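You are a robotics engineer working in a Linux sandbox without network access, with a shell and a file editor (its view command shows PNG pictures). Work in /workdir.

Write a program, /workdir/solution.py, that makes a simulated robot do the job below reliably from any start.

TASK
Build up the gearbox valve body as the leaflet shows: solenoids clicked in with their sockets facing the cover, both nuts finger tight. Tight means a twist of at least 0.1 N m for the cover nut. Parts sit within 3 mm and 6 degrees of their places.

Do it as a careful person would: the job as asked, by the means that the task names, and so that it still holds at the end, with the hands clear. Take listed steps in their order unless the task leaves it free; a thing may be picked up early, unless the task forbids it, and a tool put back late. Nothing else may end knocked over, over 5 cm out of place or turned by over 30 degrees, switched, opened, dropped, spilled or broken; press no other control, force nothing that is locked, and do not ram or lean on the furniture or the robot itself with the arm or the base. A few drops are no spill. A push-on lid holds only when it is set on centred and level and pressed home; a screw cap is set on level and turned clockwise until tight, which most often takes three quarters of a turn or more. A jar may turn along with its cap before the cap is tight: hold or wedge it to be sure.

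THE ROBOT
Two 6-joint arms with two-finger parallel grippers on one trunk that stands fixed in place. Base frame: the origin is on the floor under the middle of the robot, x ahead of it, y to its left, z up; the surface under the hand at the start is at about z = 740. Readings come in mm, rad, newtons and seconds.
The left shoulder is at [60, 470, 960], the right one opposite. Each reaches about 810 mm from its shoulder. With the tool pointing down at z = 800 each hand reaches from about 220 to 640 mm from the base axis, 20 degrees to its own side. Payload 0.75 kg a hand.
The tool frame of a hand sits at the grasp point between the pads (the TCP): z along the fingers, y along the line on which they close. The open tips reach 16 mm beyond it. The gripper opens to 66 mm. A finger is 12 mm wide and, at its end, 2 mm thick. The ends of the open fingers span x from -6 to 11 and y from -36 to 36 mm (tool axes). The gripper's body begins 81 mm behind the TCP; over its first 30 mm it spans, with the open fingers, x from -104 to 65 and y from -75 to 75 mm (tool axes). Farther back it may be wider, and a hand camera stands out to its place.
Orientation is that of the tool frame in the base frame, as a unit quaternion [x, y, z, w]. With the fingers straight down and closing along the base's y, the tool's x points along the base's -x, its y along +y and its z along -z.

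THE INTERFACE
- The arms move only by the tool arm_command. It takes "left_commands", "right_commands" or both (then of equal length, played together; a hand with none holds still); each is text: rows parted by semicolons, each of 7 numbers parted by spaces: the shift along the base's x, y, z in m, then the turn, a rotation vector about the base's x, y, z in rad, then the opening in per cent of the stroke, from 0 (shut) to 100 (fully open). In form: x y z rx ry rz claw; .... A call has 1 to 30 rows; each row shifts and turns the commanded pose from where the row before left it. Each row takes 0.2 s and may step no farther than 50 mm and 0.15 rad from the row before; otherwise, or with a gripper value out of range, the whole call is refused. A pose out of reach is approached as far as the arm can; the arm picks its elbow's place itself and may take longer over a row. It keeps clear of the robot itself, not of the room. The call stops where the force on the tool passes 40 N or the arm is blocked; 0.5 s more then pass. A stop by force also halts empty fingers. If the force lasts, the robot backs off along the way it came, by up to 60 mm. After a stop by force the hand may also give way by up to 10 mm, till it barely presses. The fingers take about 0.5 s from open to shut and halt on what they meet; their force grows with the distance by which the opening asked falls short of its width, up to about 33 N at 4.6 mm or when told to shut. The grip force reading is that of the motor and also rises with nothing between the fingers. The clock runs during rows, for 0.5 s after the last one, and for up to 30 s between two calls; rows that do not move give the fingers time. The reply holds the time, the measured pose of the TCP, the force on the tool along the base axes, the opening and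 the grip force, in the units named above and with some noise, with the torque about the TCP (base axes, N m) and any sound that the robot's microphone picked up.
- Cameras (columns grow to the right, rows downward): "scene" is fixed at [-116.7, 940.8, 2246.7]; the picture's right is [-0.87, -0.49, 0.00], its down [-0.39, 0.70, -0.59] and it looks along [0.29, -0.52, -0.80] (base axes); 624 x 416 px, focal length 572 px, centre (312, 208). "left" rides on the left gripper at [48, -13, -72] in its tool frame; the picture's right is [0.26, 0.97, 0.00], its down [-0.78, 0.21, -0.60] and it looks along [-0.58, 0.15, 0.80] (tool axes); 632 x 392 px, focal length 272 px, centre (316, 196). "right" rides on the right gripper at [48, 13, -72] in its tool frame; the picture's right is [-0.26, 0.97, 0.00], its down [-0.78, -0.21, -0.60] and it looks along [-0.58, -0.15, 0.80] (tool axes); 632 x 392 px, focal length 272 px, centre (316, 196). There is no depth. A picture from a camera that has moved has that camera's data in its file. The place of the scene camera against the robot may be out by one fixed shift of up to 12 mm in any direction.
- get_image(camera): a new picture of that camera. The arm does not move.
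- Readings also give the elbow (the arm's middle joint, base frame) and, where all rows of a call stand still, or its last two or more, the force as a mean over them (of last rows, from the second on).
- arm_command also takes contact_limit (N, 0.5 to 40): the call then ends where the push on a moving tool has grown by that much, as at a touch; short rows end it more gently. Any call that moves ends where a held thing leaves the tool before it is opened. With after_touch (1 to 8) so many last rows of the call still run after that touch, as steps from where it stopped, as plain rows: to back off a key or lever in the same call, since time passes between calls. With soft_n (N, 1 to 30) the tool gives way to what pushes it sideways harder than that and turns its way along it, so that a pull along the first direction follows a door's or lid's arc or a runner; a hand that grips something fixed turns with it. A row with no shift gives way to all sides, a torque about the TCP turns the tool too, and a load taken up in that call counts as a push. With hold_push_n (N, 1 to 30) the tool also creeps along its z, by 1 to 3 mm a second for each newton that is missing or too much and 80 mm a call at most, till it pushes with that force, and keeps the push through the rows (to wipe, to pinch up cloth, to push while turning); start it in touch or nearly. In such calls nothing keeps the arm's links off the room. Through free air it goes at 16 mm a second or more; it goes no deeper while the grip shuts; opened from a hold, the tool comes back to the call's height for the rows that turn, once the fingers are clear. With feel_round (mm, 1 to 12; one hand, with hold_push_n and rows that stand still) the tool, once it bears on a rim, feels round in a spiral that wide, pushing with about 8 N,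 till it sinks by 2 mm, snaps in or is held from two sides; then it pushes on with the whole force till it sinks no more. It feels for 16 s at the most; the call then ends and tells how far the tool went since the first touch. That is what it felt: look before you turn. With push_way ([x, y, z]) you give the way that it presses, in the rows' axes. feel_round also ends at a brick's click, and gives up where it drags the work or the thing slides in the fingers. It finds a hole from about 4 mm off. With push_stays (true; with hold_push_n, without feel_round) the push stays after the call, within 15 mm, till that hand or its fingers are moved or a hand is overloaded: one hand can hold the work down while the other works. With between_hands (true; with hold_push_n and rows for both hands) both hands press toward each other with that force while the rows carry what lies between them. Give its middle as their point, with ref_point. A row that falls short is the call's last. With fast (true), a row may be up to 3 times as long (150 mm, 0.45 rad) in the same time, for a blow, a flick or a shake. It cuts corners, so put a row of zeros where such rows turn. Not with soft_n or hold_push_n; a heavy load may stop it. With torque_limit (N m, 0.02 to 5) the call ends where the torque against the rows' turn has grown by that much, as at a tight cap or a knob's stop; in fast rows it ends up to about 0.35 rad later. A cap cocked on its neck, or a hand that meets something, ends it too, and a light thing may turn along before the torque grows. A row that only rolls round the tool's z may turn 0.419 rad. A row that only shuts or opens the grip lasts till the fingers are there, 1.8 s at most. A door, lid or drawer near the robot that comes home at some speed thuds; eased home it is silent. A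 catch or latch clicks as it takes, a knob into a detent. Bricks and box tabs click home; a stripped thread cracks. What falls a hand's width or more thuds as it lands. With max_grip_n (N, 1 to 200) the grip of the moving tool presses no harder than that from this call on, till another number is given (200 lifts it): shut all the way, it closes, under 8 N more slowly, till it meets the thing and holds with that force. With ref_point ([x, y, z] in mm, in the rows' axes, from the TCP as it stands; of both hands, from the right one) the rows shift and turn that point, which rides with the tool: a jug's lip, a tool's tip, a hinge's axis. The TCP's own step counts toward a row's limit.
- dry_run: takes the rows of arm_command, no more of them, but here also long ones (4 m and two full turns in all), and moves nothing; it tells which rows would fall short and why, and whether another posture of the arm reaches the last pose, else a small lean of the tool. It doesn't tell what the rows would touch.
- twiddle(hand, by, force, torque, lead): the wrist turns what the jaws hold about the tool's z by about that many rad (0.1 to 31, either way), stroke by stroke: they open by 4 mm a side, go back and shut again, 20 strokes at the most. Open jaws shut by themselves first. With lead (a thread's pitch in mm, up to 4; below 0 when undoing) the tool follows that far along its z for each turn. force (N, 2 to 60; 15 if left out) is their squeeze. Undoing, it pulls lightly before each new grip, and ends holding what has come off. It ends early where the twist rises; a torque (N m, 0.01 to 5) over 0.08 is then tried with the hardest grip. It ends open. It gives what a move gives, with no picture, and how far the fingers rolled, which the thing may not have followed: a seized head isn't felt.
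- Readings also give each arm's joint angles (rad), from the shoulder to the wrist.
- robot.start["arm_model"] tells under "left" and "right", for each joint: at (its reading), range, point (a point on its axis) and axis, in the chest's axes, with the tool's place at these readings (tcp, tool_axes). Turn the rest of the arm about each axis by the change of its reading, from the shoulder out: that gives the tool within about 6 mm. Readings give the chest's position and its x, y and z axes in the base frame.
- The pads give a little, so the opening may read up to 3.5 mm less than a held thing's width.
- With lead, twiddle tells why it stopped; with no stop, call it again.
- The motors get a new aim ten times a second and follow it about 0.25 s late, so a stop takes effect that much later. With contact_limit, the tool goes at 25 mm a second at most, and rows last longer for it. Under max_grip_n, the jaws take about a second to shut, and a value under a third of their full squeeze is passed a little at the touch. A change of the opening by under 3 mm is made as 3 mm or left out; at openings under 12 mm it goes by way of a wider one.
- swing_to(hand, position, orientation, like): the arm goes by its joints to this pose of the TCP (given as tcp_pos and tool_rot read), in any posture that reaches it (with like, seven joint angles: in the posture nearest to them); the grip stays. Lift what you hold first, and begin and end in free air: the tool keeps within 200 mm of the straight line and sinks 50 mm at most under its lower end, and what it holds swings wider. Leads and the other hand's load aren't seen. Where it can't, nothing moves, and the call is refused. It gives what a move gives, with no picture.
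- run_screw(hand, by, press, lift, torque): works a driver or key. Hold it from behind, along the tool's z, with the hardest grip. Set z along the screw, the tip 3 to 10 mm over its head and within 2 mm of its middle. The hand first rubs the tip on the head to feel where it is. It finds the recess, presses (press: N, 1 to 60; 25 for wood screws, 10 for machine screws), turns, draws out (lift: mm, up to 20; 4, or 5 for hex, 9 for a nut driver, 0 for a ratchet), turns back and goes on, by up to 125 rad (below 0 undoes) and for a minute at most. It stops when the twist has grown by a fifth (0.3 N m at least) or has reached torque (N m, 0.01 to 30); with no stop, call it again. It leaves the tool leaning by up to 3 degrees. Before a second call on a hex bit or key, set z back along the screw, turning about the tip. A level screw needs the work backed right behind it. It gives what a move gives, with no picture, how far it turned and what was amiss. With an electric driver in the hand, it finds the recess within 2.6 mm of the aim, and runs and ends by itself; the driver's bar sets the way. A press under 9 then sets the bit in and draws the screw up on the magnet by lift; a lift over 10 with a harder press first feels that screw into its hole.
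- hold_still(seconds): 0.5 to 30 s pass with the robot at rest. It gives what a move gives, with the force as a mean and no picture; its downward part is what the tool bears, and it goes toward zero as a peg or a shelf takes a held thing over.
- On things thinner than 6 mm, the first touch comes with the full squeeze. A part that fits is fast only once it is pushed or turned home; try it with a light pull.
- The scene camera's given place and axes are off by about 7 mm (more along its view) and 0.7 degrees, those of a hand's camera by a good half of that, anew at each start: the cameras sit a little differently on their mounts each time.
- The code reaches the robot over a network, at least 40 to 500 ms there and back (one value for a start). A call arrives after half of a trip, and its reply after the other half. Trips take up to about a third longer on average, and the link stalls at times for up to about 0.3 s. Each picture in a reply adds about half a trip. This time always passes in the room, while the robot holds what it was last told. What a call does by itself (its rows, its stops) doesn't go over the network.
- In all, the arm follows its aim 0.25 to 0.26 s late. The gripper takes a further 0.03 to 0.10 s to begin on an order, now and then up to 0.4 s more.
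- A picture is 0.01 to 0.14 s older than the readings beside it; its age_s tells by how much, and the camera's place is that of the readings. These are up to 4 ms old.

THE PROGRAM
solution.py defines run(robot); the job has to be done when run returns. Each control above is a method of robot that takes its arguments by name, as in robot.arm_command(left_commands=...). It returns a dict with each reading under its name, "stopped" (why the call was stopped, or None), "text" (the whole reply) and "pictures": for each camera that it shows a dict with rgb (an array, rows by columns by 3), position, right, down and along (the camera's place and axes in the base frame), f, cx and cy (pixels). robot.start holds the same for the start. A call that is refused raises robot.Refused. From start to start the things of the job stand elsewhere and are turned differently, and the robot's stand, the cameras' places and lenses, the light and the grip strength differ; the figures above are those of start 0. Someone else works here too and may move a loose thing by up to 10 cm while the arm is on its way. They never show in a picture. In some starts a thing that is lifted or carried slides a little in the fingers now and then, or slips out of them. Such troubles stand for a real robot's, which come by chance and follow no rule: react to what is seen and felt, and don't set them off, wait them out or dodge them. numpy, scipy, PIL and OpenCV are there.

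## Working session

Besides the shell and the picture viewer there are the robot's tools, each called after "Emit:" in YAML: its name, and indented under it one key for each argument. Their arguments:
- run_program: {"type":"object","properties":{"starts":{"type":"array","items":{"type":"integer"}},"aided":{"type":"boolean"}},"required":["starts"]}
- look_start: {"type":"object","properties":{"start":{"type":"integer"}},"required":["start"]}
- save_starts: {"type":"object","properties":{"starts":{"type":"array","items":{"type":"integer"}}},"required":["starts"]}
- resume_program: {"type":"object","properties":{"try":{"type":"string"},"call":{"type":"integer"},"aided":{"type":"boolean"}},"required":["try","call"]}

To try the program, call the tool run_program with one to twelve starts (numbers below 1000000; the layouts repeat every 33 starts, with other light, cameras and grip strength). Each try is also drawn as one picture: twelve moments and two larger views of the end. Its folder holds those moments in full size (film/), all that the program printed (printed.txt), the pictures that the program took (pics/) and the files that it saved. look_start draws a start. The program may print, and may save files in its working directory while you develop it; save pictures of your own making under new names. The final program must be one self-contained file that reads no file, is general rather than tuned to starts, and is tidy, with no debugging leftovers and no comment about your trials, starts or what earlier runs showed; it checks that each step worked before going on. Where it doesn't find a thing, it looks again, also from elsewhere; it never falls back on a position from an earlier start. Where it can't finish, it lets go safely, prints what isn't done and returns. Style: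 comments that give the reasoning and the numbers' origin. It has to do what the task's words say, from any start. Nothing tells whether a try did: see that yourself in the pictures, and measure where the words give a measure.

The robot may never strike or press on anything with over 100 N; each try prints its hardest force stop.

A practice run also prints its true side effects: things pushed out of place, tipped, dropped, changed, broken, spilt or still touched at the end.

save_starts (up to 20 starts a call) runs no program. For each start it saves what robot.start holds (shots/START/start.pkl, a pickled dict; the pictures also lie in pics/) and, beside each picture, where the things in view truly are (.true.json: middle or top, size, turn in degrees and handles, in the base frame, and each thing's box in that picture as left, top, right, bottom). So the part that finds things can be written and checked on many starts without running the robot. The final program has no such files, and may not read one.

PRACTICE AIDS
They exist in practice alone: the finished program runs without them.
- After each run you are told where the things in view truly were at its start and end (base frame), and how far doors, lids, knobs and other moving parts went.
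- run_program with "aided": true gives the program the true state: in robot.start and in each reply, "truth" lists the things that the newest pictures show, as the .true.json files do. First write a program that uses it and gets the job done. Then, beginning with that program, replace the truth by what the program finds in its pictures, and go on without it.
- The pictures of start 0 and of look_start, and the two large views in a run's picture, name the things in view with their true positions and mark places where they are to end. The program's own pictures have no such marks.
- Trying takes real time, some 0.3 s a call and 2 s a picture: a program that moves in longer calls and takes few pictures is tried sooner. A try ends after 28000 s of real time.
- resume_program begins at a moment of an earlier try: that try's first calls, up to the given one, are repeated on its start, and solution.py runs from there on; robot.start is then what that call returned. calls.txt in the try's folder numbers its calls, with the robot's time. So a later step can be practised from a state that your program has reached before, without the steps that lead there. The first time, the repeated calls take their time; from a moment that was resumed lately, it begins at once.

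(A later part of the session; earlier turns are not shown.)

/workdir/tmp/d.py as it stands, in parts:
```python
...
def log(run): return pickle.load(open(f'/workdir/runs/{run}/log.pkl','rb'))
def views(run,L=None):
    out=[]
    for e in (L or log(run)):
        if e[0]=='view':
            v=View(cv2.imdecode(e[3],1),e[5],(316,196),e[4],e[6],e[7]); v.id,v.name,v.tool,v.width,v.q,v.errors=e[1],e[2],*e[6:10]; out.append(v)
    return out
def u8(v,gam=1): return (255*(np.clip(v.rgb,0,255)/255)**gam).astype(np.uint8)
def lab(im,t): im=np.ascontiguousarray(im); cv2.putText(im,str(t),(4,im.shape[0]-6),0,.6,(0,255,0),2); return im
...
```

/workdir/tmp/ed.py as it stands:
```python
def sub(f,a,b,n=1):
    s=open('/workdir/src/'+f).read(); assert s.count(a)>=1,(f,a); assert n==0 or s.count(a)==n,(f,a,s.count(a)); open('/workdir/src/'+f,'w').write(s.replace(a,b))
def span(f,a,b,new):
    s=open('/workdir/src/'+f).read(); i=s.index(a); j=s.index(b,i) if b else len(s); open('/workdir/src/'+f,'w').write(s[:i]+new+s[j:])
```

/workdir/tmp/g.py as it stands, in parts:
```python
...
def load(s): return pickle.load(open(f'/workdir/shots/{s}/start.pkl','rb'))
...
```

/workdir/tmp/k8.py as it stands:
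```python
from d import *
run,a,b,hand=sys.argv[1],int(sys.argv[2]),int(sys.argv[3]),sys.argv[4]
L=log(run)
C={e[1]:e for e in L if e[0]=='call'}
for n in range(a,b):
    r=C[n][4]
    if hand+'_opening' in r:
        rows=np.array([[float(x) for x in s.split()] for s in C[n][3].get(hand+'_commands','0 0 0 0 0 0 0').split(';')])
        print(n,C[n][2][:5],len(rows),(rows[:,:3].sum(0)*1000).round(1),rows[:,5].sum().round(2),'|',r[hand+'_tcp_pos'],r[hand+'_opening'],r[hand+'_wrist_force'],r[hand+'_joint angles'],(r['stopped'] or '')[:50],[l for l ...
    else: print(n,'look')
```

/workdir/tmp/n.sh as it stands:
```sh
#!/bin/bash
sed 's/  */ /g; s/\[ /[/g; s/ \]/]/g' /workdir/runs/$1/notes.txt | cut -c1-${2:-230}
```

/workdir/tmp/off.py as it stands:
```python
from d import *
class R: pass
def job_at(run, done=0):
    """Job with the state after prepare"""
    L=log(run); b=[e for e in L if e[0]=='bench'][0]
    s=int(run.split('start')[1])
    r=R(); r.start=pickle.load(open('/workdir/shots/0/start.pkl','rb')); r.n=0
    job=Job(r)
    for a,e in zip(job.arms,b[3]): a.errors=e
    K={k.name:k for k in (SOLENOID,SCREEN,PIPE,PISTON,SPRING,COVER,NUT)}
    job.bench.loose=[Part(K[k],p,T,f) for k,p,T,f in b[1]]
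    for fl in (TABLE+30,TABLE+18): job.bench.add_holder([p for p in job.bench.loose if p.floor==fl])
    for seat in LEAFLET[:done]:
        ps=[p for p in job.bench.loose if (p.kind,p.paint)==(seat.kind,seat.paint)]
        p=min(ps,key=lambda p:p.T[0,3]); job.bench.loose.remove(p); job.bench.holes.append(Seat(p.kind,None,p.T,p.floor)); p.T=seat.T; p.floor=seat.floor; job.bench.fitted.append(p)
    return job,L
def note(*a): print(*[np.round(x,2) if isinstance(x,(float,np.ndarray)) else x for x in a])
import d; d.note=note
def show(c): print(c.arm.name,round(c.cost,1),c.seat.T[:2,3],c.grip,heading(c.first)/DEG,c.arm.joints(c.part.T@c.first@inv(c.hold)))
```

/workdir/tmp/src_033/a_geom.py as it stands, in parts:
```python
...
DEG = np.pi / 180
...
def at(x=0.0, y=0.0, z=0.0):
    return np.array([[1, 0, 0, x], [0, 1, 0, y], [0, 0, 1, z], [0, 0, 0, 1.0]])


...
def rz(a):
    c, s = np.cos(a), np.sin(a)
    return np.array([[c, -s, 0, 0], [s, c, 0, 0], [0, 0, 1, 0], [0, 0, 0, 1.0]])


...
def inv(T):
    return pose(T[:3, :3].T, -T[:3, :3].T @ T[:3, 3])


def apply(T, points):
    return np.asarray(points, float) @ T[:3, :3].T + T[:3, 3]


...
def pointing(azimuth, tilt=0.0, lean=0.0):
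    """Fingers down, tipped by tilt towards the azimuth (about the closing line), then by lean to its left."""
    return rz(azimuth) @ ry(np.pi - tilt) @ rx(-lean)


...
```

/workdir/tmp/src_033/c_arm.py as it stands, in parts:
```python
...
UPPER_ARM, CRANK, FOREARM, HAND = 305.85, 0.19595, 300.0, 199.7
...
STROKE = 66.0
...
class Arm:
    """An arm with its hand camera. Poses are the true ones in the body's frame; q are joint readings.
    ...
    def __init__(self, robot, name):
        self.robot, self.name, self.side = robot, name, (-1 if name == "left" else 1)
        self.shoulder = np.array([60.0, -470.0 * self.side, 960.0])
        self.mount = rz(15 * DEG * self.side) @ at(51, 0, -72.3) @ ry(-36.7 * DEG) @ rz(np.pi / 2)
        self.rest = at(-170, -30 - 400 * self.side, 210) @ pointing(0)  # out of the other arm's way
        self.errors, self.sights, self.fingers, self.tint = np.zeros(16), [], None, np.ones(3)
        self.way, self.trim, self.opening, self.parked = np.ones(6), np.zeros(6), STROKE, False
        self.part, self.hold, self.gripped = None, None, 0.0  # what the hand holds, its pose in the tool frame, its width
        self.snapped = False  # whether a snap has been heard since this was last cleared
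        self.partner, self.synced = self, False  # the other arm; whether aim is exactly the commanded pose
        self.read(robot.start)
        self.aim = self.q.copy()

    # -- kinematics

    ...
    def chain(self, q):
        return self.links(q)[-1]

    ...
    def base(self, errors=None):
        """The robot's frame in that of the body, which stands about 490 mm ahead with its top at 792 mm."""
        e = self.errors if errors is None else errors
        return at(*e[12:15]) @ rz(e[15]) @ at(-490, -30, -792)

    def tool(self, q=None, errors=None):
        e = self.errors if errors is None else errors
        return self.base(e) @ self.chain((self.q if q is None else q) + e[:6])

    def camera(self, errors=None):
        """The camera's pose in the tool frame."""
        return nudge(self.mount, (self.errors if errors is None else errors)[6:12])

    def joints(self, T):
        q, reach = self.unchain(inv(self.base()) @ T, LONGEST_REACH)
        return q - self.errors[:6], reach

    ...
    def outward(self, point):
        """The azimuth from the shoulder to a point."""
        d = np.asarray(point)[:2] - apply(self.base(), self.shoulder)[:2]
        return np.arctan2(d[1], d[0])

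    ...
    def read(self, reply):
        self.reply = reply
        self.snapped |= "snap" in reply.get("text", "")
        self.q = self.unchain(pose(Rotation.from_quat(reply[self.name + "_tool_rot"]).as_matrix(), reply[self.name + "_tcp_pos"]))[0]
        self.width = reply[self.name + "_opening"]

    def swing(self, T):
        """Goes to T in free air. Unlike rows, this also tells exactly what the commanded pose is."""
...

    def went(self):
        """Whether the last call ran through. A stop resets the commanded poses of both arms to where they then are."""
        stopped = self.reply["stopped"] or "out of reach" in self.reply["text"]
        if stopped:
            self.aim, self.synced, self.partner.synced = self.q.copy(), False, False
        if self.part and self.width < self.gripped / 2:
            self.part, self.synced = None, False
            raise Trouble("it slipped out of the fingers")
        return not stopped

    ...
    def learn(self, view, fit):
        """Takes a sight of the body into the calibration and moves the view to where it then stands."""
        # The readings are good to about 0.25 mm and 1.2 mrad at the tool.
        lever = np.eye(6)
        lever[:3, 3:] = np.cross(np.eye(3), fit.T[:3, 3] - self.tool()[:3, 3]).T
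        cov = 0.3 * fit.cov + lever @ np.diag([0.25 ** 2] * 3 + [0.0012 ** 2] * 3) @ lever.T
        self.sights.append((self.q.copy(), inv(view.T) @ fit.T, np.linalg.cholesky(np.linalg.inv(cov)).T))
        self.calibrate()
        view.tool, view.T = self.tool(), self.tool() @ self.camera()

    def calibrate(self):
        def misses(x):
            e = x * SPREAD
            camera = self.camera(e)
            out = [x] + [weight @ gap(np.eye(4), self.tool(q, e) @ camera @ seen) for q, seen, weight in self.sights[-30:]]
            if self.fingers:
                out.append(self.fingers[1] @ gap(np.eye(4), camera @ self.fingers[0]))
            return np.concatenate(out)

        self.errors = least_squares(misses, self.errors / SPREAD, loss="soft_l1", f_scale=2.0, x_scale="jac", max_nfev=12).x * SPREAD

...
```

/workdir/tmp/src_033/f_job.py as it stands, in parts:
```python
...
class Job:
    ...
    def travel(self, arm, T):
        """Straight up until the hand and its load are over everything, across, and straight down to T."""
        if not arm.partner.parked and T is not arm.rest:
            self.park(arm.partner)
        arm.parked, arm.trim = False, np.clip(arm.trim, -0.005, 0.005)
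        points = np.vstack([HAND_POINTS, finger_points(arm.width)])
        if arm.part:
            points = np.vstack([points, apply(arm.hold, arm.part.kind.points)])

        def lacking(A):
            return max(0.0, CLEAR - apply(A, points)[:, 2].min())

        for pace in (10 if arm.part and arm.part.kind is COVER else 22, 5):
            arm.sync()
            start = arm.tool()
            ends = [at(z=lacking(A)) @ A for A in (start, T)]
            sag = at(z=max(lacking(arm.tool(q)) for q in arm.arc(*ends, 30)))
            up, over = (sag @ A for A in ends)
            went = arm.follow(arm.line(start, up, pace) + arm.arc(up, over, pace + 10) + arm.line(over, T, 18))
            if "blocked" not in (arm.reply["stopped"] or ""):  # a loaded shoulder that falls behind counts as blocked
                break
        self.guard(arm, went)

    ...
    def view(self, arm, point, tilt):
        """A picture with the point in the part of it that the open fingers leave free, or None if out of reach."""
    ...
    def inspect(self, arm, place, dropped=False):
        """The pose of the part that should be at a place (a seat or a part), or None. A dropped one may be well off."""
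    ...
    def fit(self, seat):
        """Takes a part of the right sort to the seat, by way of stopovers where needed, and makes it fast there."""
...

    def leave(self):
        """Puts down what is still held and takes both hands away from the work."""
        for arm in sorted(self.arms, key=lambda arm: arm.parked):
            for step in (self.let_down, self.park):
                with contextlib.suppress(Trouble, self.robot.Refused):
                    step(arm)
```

```bash
cd /workdir/tmp; cat > q4.py <<'EOF'
from d import *
from off import job_at
import os
for run in sorted(os.listdir('../runs')):
    if not run.startswith(('033','031')): continue
    try: job,L=job_at(run,0)
    except Exception as e: continue
    for arm in job.arms:
        s=apply(arm.base(),arm.shoulder); y=80 if abs(s[1]-arm.shoulder[1]+80)<abs(s[1]-arm.shoulder[1]-20) else -20
        d=s-(arm.shoulder-[492.5,y,792]); o=arm.outward((0,0))
        # position error of the TCP at the body's middle
        T=at(0,0,40)@pointing(o); q=arm.joints(T)[0]; e=T[:3,3]+[492.5,y,792]-arm.chain(q)[:3,3]
        print(run,arm.name[0],(arm.errors[:6]*1000).round(0),'yaw %.0f'%(arm.errors[15]*1000),'shoulder off rad %.1f tan %.1f z %.1f'%(d[0]*np.cos(o)+d[1]*np.sin(o),-d[0]*np.sin(o)+d[1]*np.cos(o),d[2]),'| tcp err rad %.1f tan %.1f z %.1f'%(e[0]*np.cos(o)+e[1]*np.sin(o),-e[0]*np.sin(o)+e[1]*np.cos(o),e[2]))
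EOF
OMP_NUM_THREADS=1 python3 q4.py
```

```text
031_start28 l [  0.   1.   5.   2.  19. -93.] yaw -1 shoulder off rad 5.4 tan 4.9 z 2.0 | tcp err rad 0.4 tan 4.0 z -0.1
031_start28 r [ -0.   6.  -9.  41. -26.  46.] yaw -13 shoulder off rad -4.9 tan 3.7 z 2.0 | tcp err rad 110.9 tan 4.2 z 11.8
031_start33 l [  0.   0.   6. -12. -29.  15.] yaw -0 shoulder off rad -1.0 tan -4.4 z 1.9 | tcp err rad 3.3 tan -2.3 z -0.1
031_start33 r [ -0.   1.  -1.  43. -28.  26.] yaw -12 shoulder off rad -4.4 tan 1.8 z 0.7 | tcp err rad 110.4 tan 3.1 z 11.1
031_start34 l [  0.   2.   3. -43.   5.   5.] yaw -16 shoulder off rad 4.4 tan 1.3 z 2.4 | tcp err rad 2.1 tan 0.7 z -0.2
031_start34 r [ -0.   3.  -4.  41. -44.  48.] yaw -7 shoulder off rad -6.7 tan 1.8 z 3.3 | tcp err rad 113.5 tan 5.9 z 13.0
031_start35 l [  0.   2.   4.   9.  -5. -14.] yaw 3 shoulder off rad 1.3 tan 0.2 z 2.8 | tcp err rad 1.1 tan 0.3 z 0.7
031_start35 r [-0.  6. -3. -7. 14.  2.] yaw 9 shoulder off rad 2.7 tan -6.1 z 2.1 | tcp err rad 101.8 tan -1.9 z 9.9
031_start36 l [  0.  11.  -3. -96.  63.  97.] yaw -27 shoulder off rad 11.9 tan 4.6 z 2.1 | tcp err rad -1.8 tan 7.4 z -4.9
031_start36 r [ -0.  -2.   4.  15. -13.  -5.] yaw -5 shoulder off rad -0.9 tan 1.5 z 0.1 | tcp err rad 106.9 tan 1.4 z 11.0
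031_start37 l [  0.   5. -12.  39. -34. -32.] yaw 14 shoulder off rad -6.9 tan -6.2 z 0.5 | tcp err rad 1.9 tan -5.5 z 0.7
031_start37 r [ -0.   1.   1. -11. -21.  11.] yaw 6 shoulder off rad -0.4 tan 1.6 z 1.5 | tcp err rad 108.6 tan 3.1 z 11.4
031_start38 l [  0.  -0.   0.  45.   2. -42.] yaw 12 shoulder off rad 0.1 tan 3.0 z 1.6 | tcp err rad -0.3 tan 1.0 z 1.5
031_start38 r [ -0.  -2.   2.  -7. -40.  -2.] yaw 2 shoulder off rad -2.7 tan 6.2 z 0.1 | tcp err rad 112.5 tan 5.8 z 11.5
031_start39 l [  0.   7.  -9.  -1.  36. -36.] yaw -1 shoulder off rad 5.0 tan 4.0 z 0.9 | tcp err rad -0.9 tan 3.3 z -0.5
031_start39 r [-0. -3. -1. 60. 17. 21.] yaw -16 shoulder off rad 0.3 tan -5.5 z -0.5 | tcp err rad 101.8 tan -3.0 z 11.8
031_start40 l [ -0.  13. -10.  14.  64. -34.] yaw 6 shoulder off rad 6.9 tan 9.3 z 2.9 | tcp err rad 46.5 tan 9.9 z 3.0
031_start40 r [  0.   9.  -5.  14. -54.  -5.] yaw -8 shoulder off rad -7.3 tan 7.6 z 4.0 | tcp err rad 40.1 tan 5.9 z 3.8
031_start41 l [  0.   5.  -1. -21.   9.  42.] yaw -4 shoulder off rad 3.7 tan -0.1 z 1.5 | tcp err rad 1.5 tan 1.5 z -1.0
031_start41 r [  0.  -2.   1. -37. -33.  22.] yaw 15 shoulder off rad -1.3 tan 4.4 z -0.7 | tcp err rad 111.5 tan 5.7 z 10.9
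031_start42 l [  0.   6.  -8.  28. -36. -61.] yaw 12 shoulder off rad -5.7 tan -5.3 z 2.2 | tcp err rad 2.3 tan -4.3 z 0.5
031_start42 r [-0.  0.  2. 15. 10. 18.] yaw -3 shoulder off rad 2.2 tan -3.6 z 0.9 | tcp err rad 102.3 tan -2.0 z 10.5
031_start7 l [ -0.  12. -11.  13.  67. -34.] yaw 6 shoulder off rad 7.0 tan 9.3 z 1.7 | tcp err rad 46.5 tan 10.1 z 3.1
031_start7 r [  0.   7.  -4.  14. -53.  -9.] yaw -11 shoulder off rad -6.8 tan 9.5 z 3.1 | tcp err rad 40.0 tan 6.0 z 3.7
033_start43 l [  0.   6.   4. -72.  14.  16.] yaw -19 shoulder off rad 6.4 tan -1.2 z 2.9 | tcp err rad 1.6 tan 1.7 z -1.9
033_start43 r [  0.   7.   2. -57. -87.  34.] yaw 15 shoulder off rad -7.2 tan 14.5 z -0.6 | tcp err rad 120.7 tan 11.9 z 5.3
033_start44 l [ 0. -1.  3. 33.  1. -1.] yaw 11 shoulder off rad 1.1 tan 1.5 z 1.0 | tcp err rad 0.1 tan 1.2 z 0.4
033_start44 r [-0.  4. -8.  7. 13. 53.] yaw 6 shoulder off rad 1.2 tan -5.8 z 1.5 | tcp err rad 103.2 tan -1.0 z 11.6
033_start45 l [   0.    4.   -1. -108.  -13.   15.] yaw -30 shoulder off rad 2.9 tan -6.8 z -0.5 | tcp err rad 61.0 tan -3.4 z 2.6
033_start45 r [  0.   1.   6.  23.  15. -42.] yaw -5 shoulder off rad 5.1 tan -7.3 z 4.3 | tcp err rad 25.0 tan -5.6 z 4.2
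033_start46 l [  0.   3.   4.   0.  12. -31.] yaw 2 shoulder off rad 4.0 tan 1.4 z 2.6 | tcp err rad 0.4 tan 2.4 z -0.1
033_start46 r [ -0.   6.  -2.  -9. -35.   6.] yaw 3 shoulder off rad -2.9 tan 4.3 z 3.2 | tcp err rad 111.1 tan 4.4 z 10.6
033_start47 l [ -0.   8. -10.  74. -78.  61.] yaw 23 shoulder off rad -15.0 tan -8.0 z 3.0 | tcp err rad 4.9 tan -9.8 z 0.7
033_start47 r [ -0.   5.  -5. -38.   7.  60.] yaw 13 shoulder off rad 3.0 tan -0.2 z -1.2 | tcp err rad 103.8 tan -0.1 z 7.7
033_start48 l [  0.   2.   5.  -9.  37. -77.] yaw -3 shoulder off rad 7.6 tan 6.2 z 2.0 | tcp err rad -1.2 tan 6.3 z -1.0
033_start48 r [-0.  2.  0. 12.  3. -2.] yaw -1 shoulder off rad 1.1 tan -2.6 z 2.2 | tcp err rad 103.7 tan -0.7 z 11.0
033_start49 l [ 0.  5. -4.  9. -9. 40.] yaw 3 shoulder off rad -1.1 tan -1.4 z 1.3 | tcp err rad 1.1 tan -1.3 z -0.2
033_start49 r [ -0.  -1.  -2.  40. -37.   5.] yaw -15 shoulder off rad -5.8 tan 7.0 z -2.3 | tcp err rad 112.9 tan 5.8 z 10.5
033_start50 l [  0.   1.   1.  38.   2. -46.] yaw 13 shoulder off rad 0.4 tan 0.9 z 1.4 | tcp err rad -0.5 tan 1.2 z 0.4
033_start50 r [ -0.   3.   2. -15.  38.  49.] yaw 5 shoulder off rad 6.7 tan -6.5 z 2.1 | tcp err rad 96.2 tan -6.2 z 9.2
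033_start51 l [   0.   11.  -10.  -72.  -66. -144.] yaw -21 shoulder off rad -7.9 tan -11.8 z 1.1 | tcp err rad 5.8 tan -9.2 z -3.6
033_start51 r [-0. -2.  1.  9. 35. -9.] yaw 3 shoulder off rad 4.4 tan -9.3 z -0.6 | tcp err rad 97.7 tan -5.8 z 10.3
033_start52 l [-0.  4. -6.  7. -1. 40.] yaw 2 shoulder off rad -0.3 tan -1.0 z 0.4 | tcp err rad 60.1 tan -1.2 z 6.3
033_start52 r [  0.   4.   1. -16. -23.  -5.] yaw 5 shoulder off rad -0.7 tan 3.1 z 2.2 | tcp err rad 33.6 tan 2.8 z 2.6
033_start53 l [ -0.  -3.   4.  31.  15. -36.] yaw 7 shoulder off rad 2.8 tan 5.5 z 1.2 | tcp err rad 55.6 tan 3.5 z 7.5
033_start53 r [  0.   0.   6. -57. -15.   5.] yaw 20 shoulder off rad 2.2 tan 1.2 z 1.3 | tcp err rad 31.6 tan 1.7 z 2.3
033_start54 l [  0.   0.   2.  -8.  -8. -26.] yaw -1 shoulder off rad 0.9 tan -2.2 z 1.0 | tcp err rad 2.0 tan -0.9 z 0.2
033_start54 r [ -0.  -1. -12. 114.   2.  69.] yaw -34 shoulder off rad -4.7 tan -1.8 z 0.1 | tcp err rad 106.6 tan 0.4 z 14.1
```

```bash
cd /workdir; tmp/n.sh 033_start44 200 | tail -26; cd tmp; python3 k8.py 033_start44 819 838 left; cat > q5.py <<'EOF'
from d import *
run=sys.argv[1]; ids=list(map(int,sys.argv[2:]))
V=[v for v in views(run,[e for e in log(run) if e[0]=='view' and e[1] in ids])]
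ims=[lab(u8(v,.8),v.id) for v in V]
if len(ims)%2: ims.append(0*ims[0])
cv2.imwrite('a.png',np.vstack([np.hstack(ims[i:i+2]) for i in range(0,len(ims),2)])[...,::-1])
EOF
python3 q5.py 033_start44 803 820 833 885
```

```text
 #829 t=1599.7 arm_command stopped in row 3 (left hand): the force on the tool passed its limit at 40 N (the readings are from after the stop); the commanded pose is now the measured one ['stopped in 
 on [-1.65 4.57 -0.45] -0.21 [-0.9 1.8 8.] [-0.06, 0.06, -0.01] 7.4
 #830 t=1604.5 arm_command stopped in row 16 (left hand): the held thing left the tool; the commanded pose is now the measured one ['stopped in row 16 (left hand): the held thing left the tool; the co
ASTRAY it slipped out of the fingers
 body 134 0.98 [-0.05 0.63 0.02 0.09 0.05 0.02]
 misfit 833 51 1.0 [0.96 1. 1.] [0.2 0.38 6.68 -1.26 0.77 33.19] 1.14
nut brass left [-34.2 -42.9] [0. 0. 0. 0.] 1.73 60.0 -60.0 call 833 resume 
 open [0.31 -1.28 2.13] 2.63 [1.2 -1.2 1.8] [0.05, 0.08, 0.0] 28.1
 shut [0.69 1.29 -0.24] 2.62 [3.4 -3.3 4.2] [-0.1, 0.19, -0.06] 12.6
 open [-0.34 -0.04 0.67] 2.62 [0.5 -0.7 1.7] [0.07, 0.02, 0.01] 28.1
 shut [0.56 0.66 -0.23] 2.62 [-1.6 1.6 2.1] [-0.05, 0.11, -0.01] 12.2
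 open [0.19 1.32 -0.71] 2.62 [-1.8 1.8 0.9] [0.01, -0.04, -0.01] 28.1
 shut [0.58 1.52 -0.52] 2.62 [4.3 -6.1 8.6] [-0.03, 0.24, -0.01] 12.2
 open [-0.85 -0.14 1.15] 2.62 [0.5 -0.3 0.7] [0.12, 0.04, -0.01] 28.1
 shut [0.56 0.27 1.15] 2.62 [2.8 -2.4 5.2] [0.13, 0.22, -0.05] 12.2
 open [0.3 0.74 -1.04] 2.62 [-2.6 2.8 1.3] [0.03, -0.05, -0.04] 28.1
 shut [-0.08 0.42 -0.7] 2.62 [2.2 -2.9 7.] [0.13, 0.34, -0.04] 13.7
 open [-0.14 0.08 1.43] 2.62 [0.1 -1. 1.6] [0.11, 0.03, 0.01] 28.1
 shut [0.67 0.78 -0.66] 2.62 [2.3 -1.9 6.2] [0.03, 0.05, -0.01] 12.2
 open [-0.26 0.23 1.32] 2.62 [1.6 -1.1 1.6] [0.08, 0.06, -0.01] 28.1
 shut [0.14 0.44 1.2] 2.62 [0.1 -1.8 2.8] [0.05, 0.07, 0.02] 12.2
 #880 t=1733.4 arm_command stopped in row 28 (left hand): the torque grew by the amount asked; the commanded pose is now the measured one ['stopped in row 28 (left hand): the torque grew by the amount
 tight? -2.12 [0.3, 0.09, 0.29] 12.9 12.2
 body 129 0.99 [-0.19 0.28 -0.19 0.07 -0.01 -0.01]
 misfit 885 50 0.98 [0.98] [-0.1 0.21 -0.08 0.14 0.22 19.25] 1.2
cpu 71.71
819 arm_c 19 [130.8 -76.9  74.4] -0.79 | [455.1, 39.0, 851.6] 12.2 [2.1, -0.9, 1.3] [0.841, 0.92, 0.0, 0.798, -0.037, 1.358, -0.213]  []
820 look
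821 arm_c 1 [ 1.  -2.9  2.2] 0.0 | [455.2, 39.8, 848.7] 11.8 [-6.1, 6.5, -0.3] [0.84, 0.925, 0.0, 0.796, -0.035, 1.36, -0.213]  []
822 arm_c 1 [ 0.2 -2.6  1.2] -0.01 | [455.3, 39.5, 848.6] 11.8 [-10.0, 11.3, 1.3] [0.84, 0.934, 0.0, 0.778, -0.035, 1.375, -0.216]  []
823 arm_c 1 [ 2.3 -2.9 21.2] -0.0 | [455.4, 39.5, 848.2] 11.8 [2.3, -3.1, -2.9] [0.841, 0.934, 0.0, 0.78, -0.038, 1.372, -0.216]  []
824 arm_c 1 [-0.7 -1.4  1.3] 0.0 | [455.3, 39.5, 848.5] 11.8 [4.0, -3.6, -1.6] [0.841, 0.93, 0.0, 0.787, -0.038, 1.367, -0.22]  []
825 arm_c 1 [ 0.2 -0.6  1.2] 0.0 | [455.4, 39.4, 848.8] 11.8 [0.7, -1.6, -1.4] [0.841, 0.93, 0.0, 0.787, -0.038, 1.367, -0.216]  []
826 arm_c 1 [ 0.2 -0.5  1. ] 0.0 | [455.9, 34.7, 854.7] 11.8 [0.2, -1.4, -2.6] [0.845, 0.925, 0.0, 0.778, -0.035, 1.363, -0.216]  []
827 arm_c 1 [ -2.6  10.2 -27.2] 0.01 | [454.5, 37.3, 850.9] 11.8 [1.9, -1.3, 0.4] [0.843, 0.922, 0.0, 0.796, -0.033, 1.356, -0.213]  []
828 arm_c 1 [ 0.6  0.5 -0.1] 0.0 | [455.0, 38.5, 849.9] 11.8 [1.5, -1.4, 1.7] [0.841, 0.922, 0.0, 0.799, -0.033, 1.356, -0.213]  []
829 arm_c 3 [ 1.  -1.1 -7.9] -0.0 | [454.2, 42.9, 846.3] 7.4 [-0.9, 1.8, 8.0] [0.838, 0.929, 0.0, 0.798, -0.035, 1.372, -0.215] stopped in row 3 (left hand): the force on the too []
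830 arm_c 20 [  6.2 -13.8   8.4] -2.4 | [463.6, 29.3, 858.4] 0.0 [1.1, -1.1, 0.8] [0.829, 0.988, 0.0, 0.642, 0.0, 1.436, -2.068] stopped in row 16 (left hand): the held thing left []
831 swing 1 [0. 0. 0.] 0.0 | [463.4, 29.4, 857.7] 0.0 [8.6, -9.2, -0.1] [0.829, 0.988, 0.0, 0.644, 0.0, 1.435, -2.068]  []
832 arm_c 23 [-9.1 10.1 15. ] 1.84 | [455.1, 37.6, 886.0] 37.0 [-2.1, 2.6, -0.9] [0.843, 1.0, 0.0, 0.527, -0.035, 1.607, -0.22]  []
833 look
834 arm_c 1 [0. 0. 0.] 0.0 | [455.0, 38.1, 889.6] 28.1 [-6.6, 7.6, -1.9] [0.843, 1.004, 0.0, 0.508, -0.037, 1.627, -0.211]  []
835 arm_c 8 [  4.1  -2.9 -19.8] -0.01 | [456.5, 35.4, 854.1] 28.1 [7.8, -8.7, 0.1] [0.841, 0.925, 0.0, 0.778, -0.03, 1.361, -0.216]  []
836 arm_c 8 [0. 0. 0.] 2.81 | [456.5, 35.5, 854.3] 28.1 [2.2, -3.0, -2.1] [0.841, 0.922, 0.0, 0.784, -0.03, 1.354, 2.615]  []
837 arm_c 3 [ -1.1   3.  -26.9] 0.0 | [457.0, 35.3, 848.2] 28.1 [1.2, -1.2, 1.8] [0.841, 0.929, 0.0, 0.791, -0.033, 1.34, 2.625]  []
```

View /workdir/tmp/a.png

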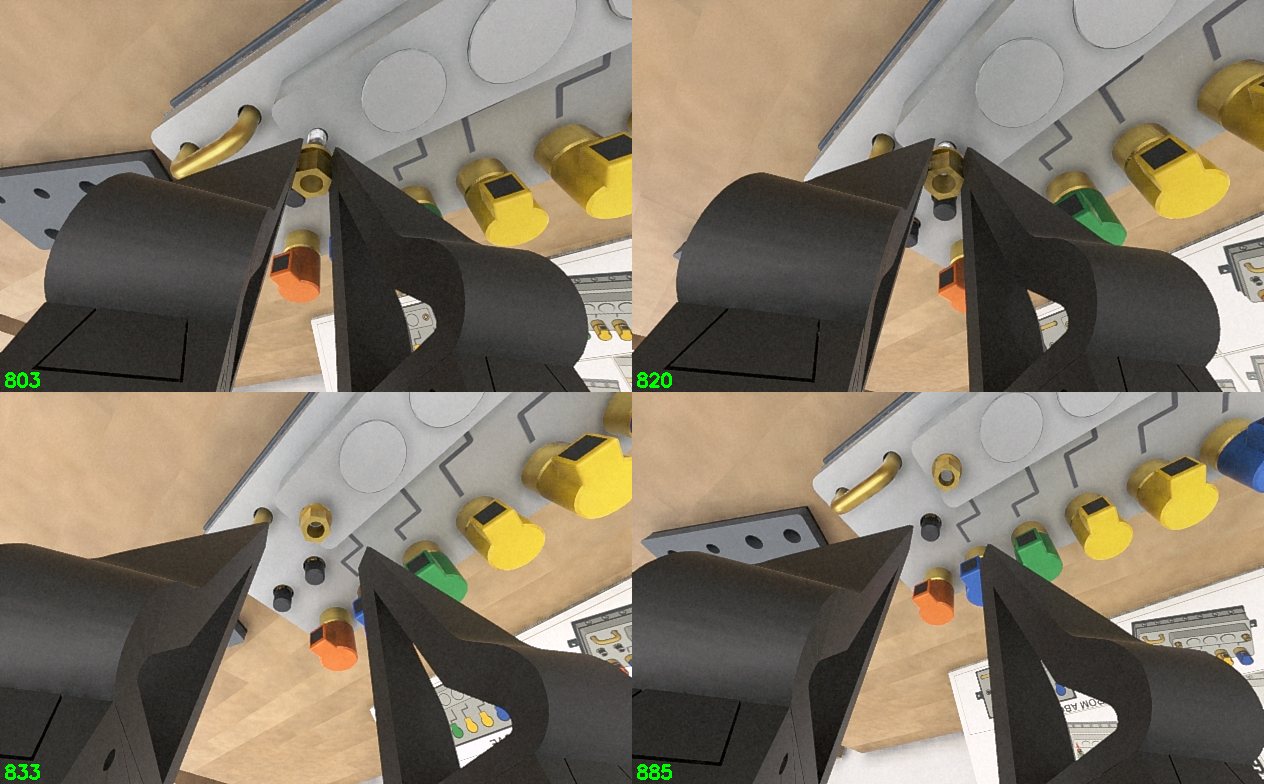

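```bash
cd /workdir/tmp; cat ed.py; ls ../shots; cat > e1.py <<'EOF'
from ed import *
A='/workdir/src/c_arm.py'; F='/workdir/src/f_job.py'; D='/workdir/src/d_parts.py'
import inspect; print(inspect.signature(sub))
EOF
python3 e1.py; ls ../runs | sed 's/_start/ /' | awk '{print $2%33}' | sort -n | uniq -c | awk '{printf "%s:%s ", $2,$1}'
```

```text
def sub(f,a,b,n=1):
    s=open('/workdir/src/'+f).read(); assert s.count(a)>=1,(f,a); assert n==0 or s.count(a)==n,(f,a,s.count(a)); open('/workdir/src/'+f,'w').write(s.replace(a,b))
def span(f,a,b,new):
    s=open('/workdir/src/'+f).read(); i=s.index(a); j=s.index(b,i) if b else len(s); open('/workdir/src/'+f,'w').write(s[:i]+new+s[j:])
0
1
10
11
12
13
14
15
16
17
18
19
2
20
21
22
23
24
25
26
27
28
29
3
30
31
32
33
34
35
4
5
6
66
67
7
8
9
(f, a, b, n=1)
0:18 1:8 2:7 3:3 4:3 5:3 6:5 7:11 8:2 9:3 10:3 11:2 12:3 13:5 14:3 15:2 16:2 17:2 18:3 19:2 20:6 21:3 22:1 23:1 24:1 25:2 26:2 27:2 28:2 29:1 30:1 31:1 32:1 
```

```bash
cd /workdir/tmp; cat > e1.py <<'EOF'
from ed import *
sub('c_arm.py','''        self.way, self.trim, self.opening, self.parked = np.ones(6), np.zeros(6), STROKE, False
''','''        self.shift = np.zeros(3)  # a correction of the calibration that holds until the hand travels on
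        self.way, self.trim, self.opening, self.parked = np.ones(6), np.zeros(6), STROKE, False
''')
sub('c_arm.py','''        self.aim = self.q.copy()

    # -- kinematics''','''        self.aim, self.home = self.q.copy(), self.q.copy()

    # -- kinematics''')
sub('c_arm.py','''        return at(*e[12:15]) @ rz(e[15])''','''        return at(*(e[12:15] + self.shift)) @ rz(e[15])''')
sub('c_arm.py','''        self.sights.append((self.q.copy(), inv(view.T) @ fit.T, np.linalg.cholesky(np.linalg.inv(cov)).T))
        self.calibrate()
''','''        seen, below = inv(view.T) @ fit.T, np.r_[view.tool[:2, 3], 0]
        self.sights.append((self.q.copy(), seen, np.linalg.cholesky(np.linalg.inv(cov)).T))
        self.calibrate()
        # The offsets are no longer constant once the elbow is within 35 degrees of straight.
        miss = (below - apply(self.tool() @ self.camera() @ seen, below)) * [1, 1, 0]
        if self.q[2] - CRANK < 35 * DEG and np.linalg.norm(miss) > 1.5:
            self.shift = miss
''')
sub('c_arm.py','''        self.errors = least_squares(''','''        self.shift = np.zeros(3)
        self.errors = least_squares(''')
sub('f_job.py','''        arm.parked, arm.trim = False, np.clip(arm.trim, -0.005, 0.005)''','''        arm.parked, arm.trim, arm.shift = False, np.clip(arm.trim, -0.005, 0.005), np.zeros(3)''')
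span('f_job.py','    def leave(self):',None,'''    def leave(self):
        """Puts down what is still held, takes the hands off the work and brings them back to where they began."""
        arms = sorted(self.arms, key=lambda arm: arm.parked)
        for step, arm in itertools.product((self.let_down, self.park, Arm.go_home), arms):
            with contextlib.suppress(Trouble, self.robot.Refused):
                step(arm)
''')
sub('c_arm.py','''    def went(self):''','''    def go_home(self):
        if self.parked:
            self.swing(self.tool(self.home))

    def went(self):''')
EOF
python3 e1.py; cat > q6.py <<'EOF'
from d import *
import json
ims=[]
for s in range(33):
    st=pickle.load(open(f'../shots/{s}/start.pkl','rb')); p=st['pictures']['scene']
    ims.append((s,p))
s,p=ims[0]; print(p.keys(), p['rgb'].shape)
print(open('../shots/0/pics/000_scene.true.json').read()[:1500] if 0 else '')
import glob; print(glob.glob('../shots/0/*'),glob.glob('../shots/0/pics/*'))
EOF
OMP_NUM_THREADS=1 python3 q6.py; ls ../runs/033_start43 ../runs/033_start43/film
```

```text
dict_keys(['position', 'right', 'down', 'along', 'f', 'cx', 'cy', 'age_s', 'rgb']) (416, 624, 3)

['../shots/0/start.pkl', '../shots/0/pics'] ['../shots/0/pics/000_scene.png', '../shots/0/pics/000_left.json', '../shots/0/pics/000_left.png', '../shots/0/pics/000_scene.json', '../shots/0/pics/000_scene.true.json', '../shots/0/pics/000_right.true.json', '../shots/0/pics/000_right.png', '../shots/0/pics/000_left.true.json', '../shots/0/pics/000_right.json']
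../runs/033_start43:
calls.txt
film
film.png
log.pkl
notes.txt
pics
printed.txt
solution.py

../runs/033_start43/film:
00_0s.png
01_62s.png
02_99s.png
03_159s.png
04_247s.png
05_384s.png
06_527s.png
07_733s.png
08_902s.png
09_1113s.png
10_1303s.png
11_1562s.png
```

```bash
cd /workdir/tmp; cat > q7.py <<'EOF'
from d import *
import os,glob
by={}
for r in sorted(os.listdir('../runs')):
    f=glob.glob(f'../runs/{r}/film/00_*.png')
    if f: by[int(r.split('start')[1])%33]=f[0]
print(len(by), cv2.imread(by[10]).shape)
cv2.imwrite('a.png',np.hstack([cv2.imread(by[k]) for k in (10,20)]))
pickle.dump(by,open('by.pkl','wb'))
EOF
OMP_NUM_THREADS=1 python3 q7.py
```

```text
33 (400, 640, 3)
```

View /workdir/tmp/a.png

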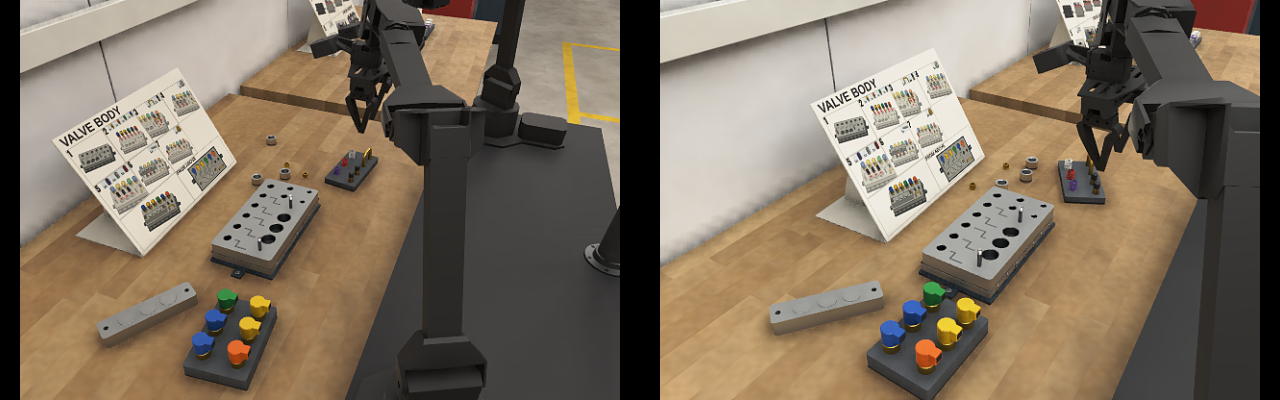

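```bash
cd /workdir/tmp; cat > q8.py <<'EOF'
from d import *
import os,glob
# reference: the sharpest hand-camera picture of the leaflet; others are matched to it by SIFT and rectified
by={}
for r in sorted(os.listdir('../runs')):
    if os.path.exists(f'../runs/{r}/log.pkl') and len(glob.glob(f'../runs/{r}/pics/*.png'))>14: by.setdefault(int(r.split('start')[1])%33,[]).append(r)
print(sorted(set(range(33))-set(by)))
r=by[14][-1]; fs=sorted(glob.glob(f'../runs/{r}/pics/*.png'))[:24]
ims=[lab(cv2.resize(cv2.imread(f),None,fx=.33,fy=.33,interpolation=cv2.INTER_AREA),i) for i,f in enumerate(fs)]
cv2.imwrite('a.png',np.vstack([np.hstack(ims[i:i+6]) for i in range(0,24,6)])); print(r,[os.path.basename(f) for f in fs])
pickle.dump(by,open('by.pkl','wb'))
EOF
OMP_NUM_THREADS=1 python3 q8.py
```

```text
[]Traceback (most recent call last):
  File "/workdir/tmp/q8.py", line 10, in <module>
    cv2.imwrite('a.png',np.vstack([np.hstack(ims[i:i+6]) for i in range(0,24,6)])); print(r,[os.path.basename(f) for f in fs])
                                   ~~~~~~~~~^^^^^^^^^^^^
    return _nx.concatenate(arrs, 1, dtype=dtype, casting=casting)
           ~~~~~~~~~~~~~~~^^^^^^^^^^^^^^^^^^^^^^^^^^^^^^^^^^^^^^^
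ValueError: all the input array dimensions except for the concatenation axis must match exactly, but along dimension 0, the array at index 0 has size 129 and the array at index 2 has size 137
```

View /workdir/tmp/a.png

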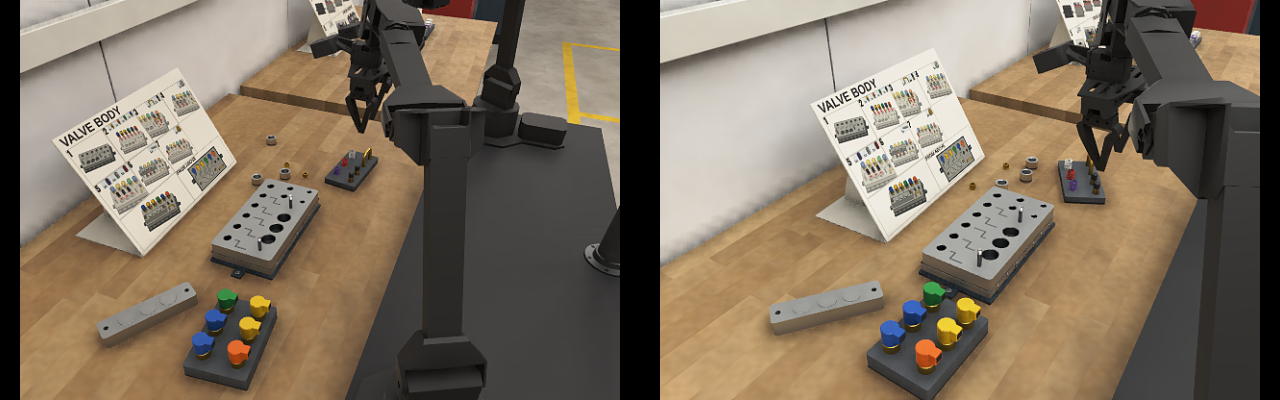

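```bash
cd /workdir/tmp; cat > q8.py <<'EOF'
from d import *
import os,glob
by={}
for r in sorted(os.listdir('../runs')):
    f=glob.glob(f'../runs/{r}/film/00_0s.png')
    if f: by[int(r.split('start')[1])%33]=f[0]
def quad(im):
    hsv=cv2.cvtColor(im,cv2.COLOR_BGR2HSV); return hsv
ref=cv2.imread(by[20]); q=np.float32([[170,98],[294,47],[345,155],[246,241]]); W,H=600,420
M0=cv2.getPerspectiveTransform(q,np.float32([[0,0],[W,0],[W,H],[0,H]]))
sift=cv2.SIFT_create(contrastThreshold=.02); Z=3
up=lambda im: cv2.resize(im,None,fx=Z,fy=Z,interpolation=cv2.INTER_CUBIC)
m=np.zeros((400*Z,640*Z),np.uint8); cv2.fillConvexPoly(m,(q*Z).astype(np.int32),255)
k0,d0=sift.detectAndCompute(up(ref),m); out=[]
for s in range(33):
    im=cv2.imread(by[s]); k,dd=sift.detectAndCompute(up(im),None)
    ms=[a for a,b in cv2.BFMatcher().knnMatch(d0,dd,k=2) if a.distance<.85*b.distance]
    Hm,inl=cv2.findHomography(np.float32([k[a.trainIdx].pt for a in ms])/Z,np.float32([k0[a.queryIdx].pt for a in ms])/Z,cv2.RANSAC,1.0)
    w=cv2.warpPerspective(im,M0@Hm,(W,H),flags=cv2.INTER_CUBIC)
    if s==20: cv2.imwrite('b.png',w)
    hsv=cv2.cvtColor(w,cv2.COLOR_BGR2HSV).astype(np.float32); hsv[...,1]=np.clip(hsv[...,1]*1.6,0,255); w=cv2.cvtColor(hsv.astype(np.uint8),cv2.COLOR_HSV2BGR)
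    out.append(lab(cv2.resize(np.hstack([w[170:330,0:170],w[255:415,390:600]]),None,fx=.68,fy=.68,interpolation=cv2.INTER_AREA),s))
out+=[0*out[0]]*2
cv2.imwrite('a.png',np.vstack([np.hstack(out[i:i+5]) for i in range(0,35,5)]))
EOF
OMP_NUM_THREADS=1 python3 q8.py
```

```text
(no output)
```

View /workdir/tmp/a.png

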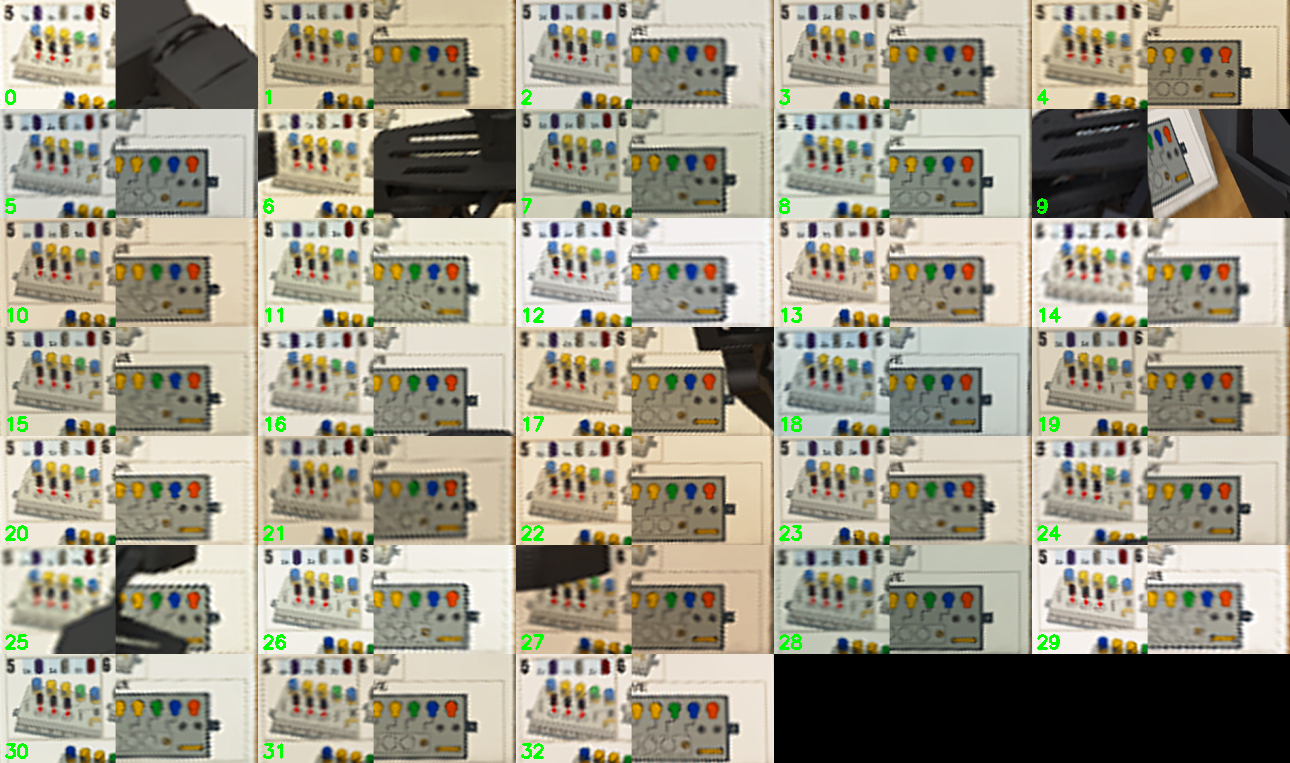

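```bash
cd /workdir/tmp; cat > q9.py <<'EOF'
from d import *
import os,glob
ref=cv2.imread('b.png'); sift=cv2.SIFT_create(contrastThreshold=.02); k0,d0=sift.detectAndCompute(ref,None)
out=[]
for run in ['033_start43','033_start45','033_start47','033_start50','033_start52','031_start42']:
    best=(0,None)
    for f in sorted(glob.glob(f'../runs/{run}/pics/*.png'))[:70]:
        im=cv2.imread(f); k,dd=sift.detectAndCompute(im,None)
        ms=[a for a,b in cv2.BFMatcher().knnMatch(d0,dd,k=2) if a.distance<.8*b.distance]
        if len(ms)<15: continue
        Hm,inl=cv2.findHomography(np.float32([k0[a.queryIdx].pt for a in ms]),np.float32([k[a.trainIdx].pt for a in ms]),cv2.RANSAC,2.0)
        if Hm is None or inl.sum()<14: continue
        c=cv2.perspectiveTransform(np.float32([[[10,170],[170,170],[170,320],[10,320]]]),Hm)[0]
        if (c<0).any() or (c>[632,392]).any(): continue
        w=cv2.warpPerspective(im,np.array([[2.5,0,0],[0,2.5,-2.5*170],[0,0,1]])@np.linalg.inv(Hm),(425,340),flags=cv2.INTER_CUBIC)
        s=cv2.contourArea(c)*(np.percentile(w,15)>70)
        if s>best[0]: best=(s,w)
    out.append(lab(best[1],run) if best[1] is not None else np.zeros((340,425,3),np.uint8))
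cv2.imwrite('a.png',np.vstack([np.hstack(out[i:i+3]) for i in (0,3)]))
EOF
OMP_NUM_THREADS=1 python3 q9.py
```

```text
Traceback (most recent call last):
  File "/workdir/tmp/q9.py", line 15, in <module>
    w=cv2.warpPerspective(im,np.array([[2.5,0,0],[0,2.5,-2.5*170],[0,0,1]])@np.linalg.inv(Hm),(425,340),flags=cv2.INTER_CUBIC)
                                                                            ~~~~~~~~~~~~~^^^^
numpy.linalg.LinAlgError: Singular matrix
```

View /workdir/tmp/a.png

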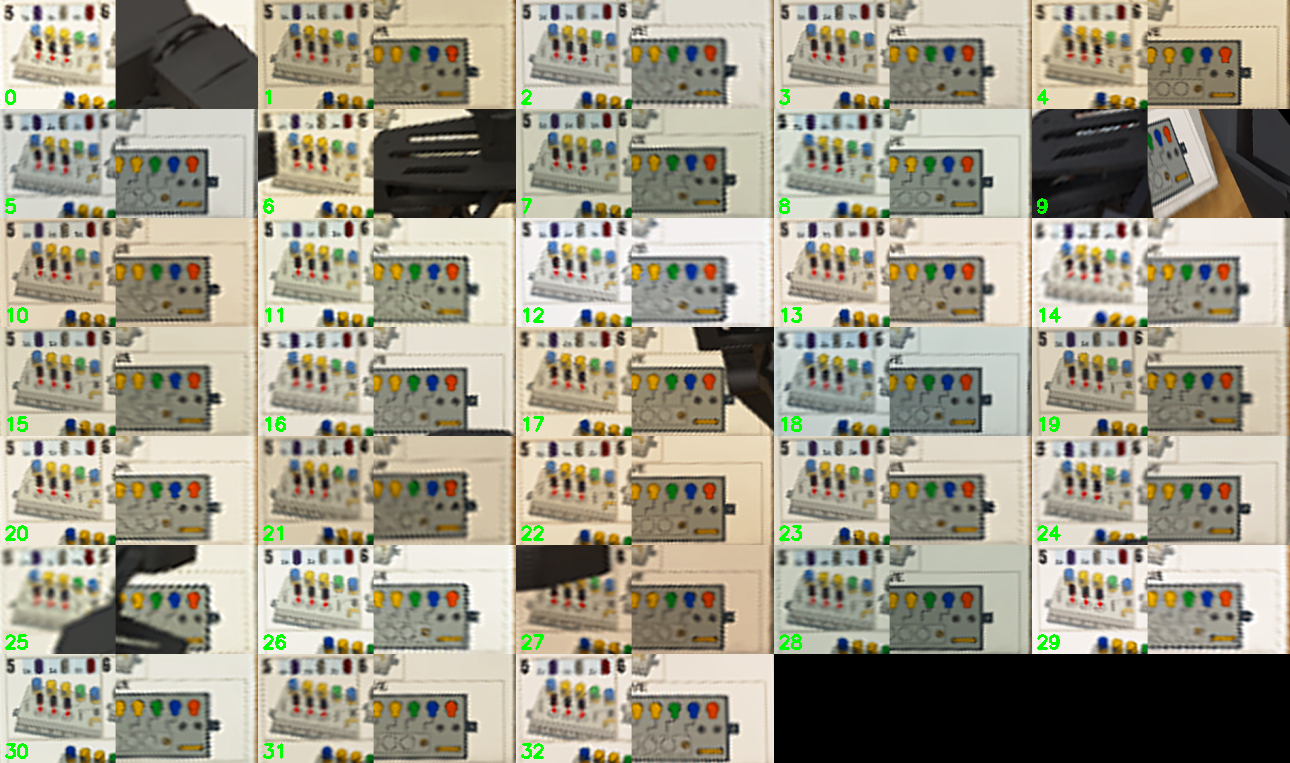

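```bash
cd /workdir/tmp; sed -i 's/if (c<0).any() or (c>\[632,392\]).any(): continue/if (c<0).any() or (c>[632,392]).any() or cv2.contourArea(c)<400 or not cv2.isContourConvex(c): continue/' q9.py; OMP_NUM_THREADS=1 python3 q9.py && echo ok
```

```text
ok
```

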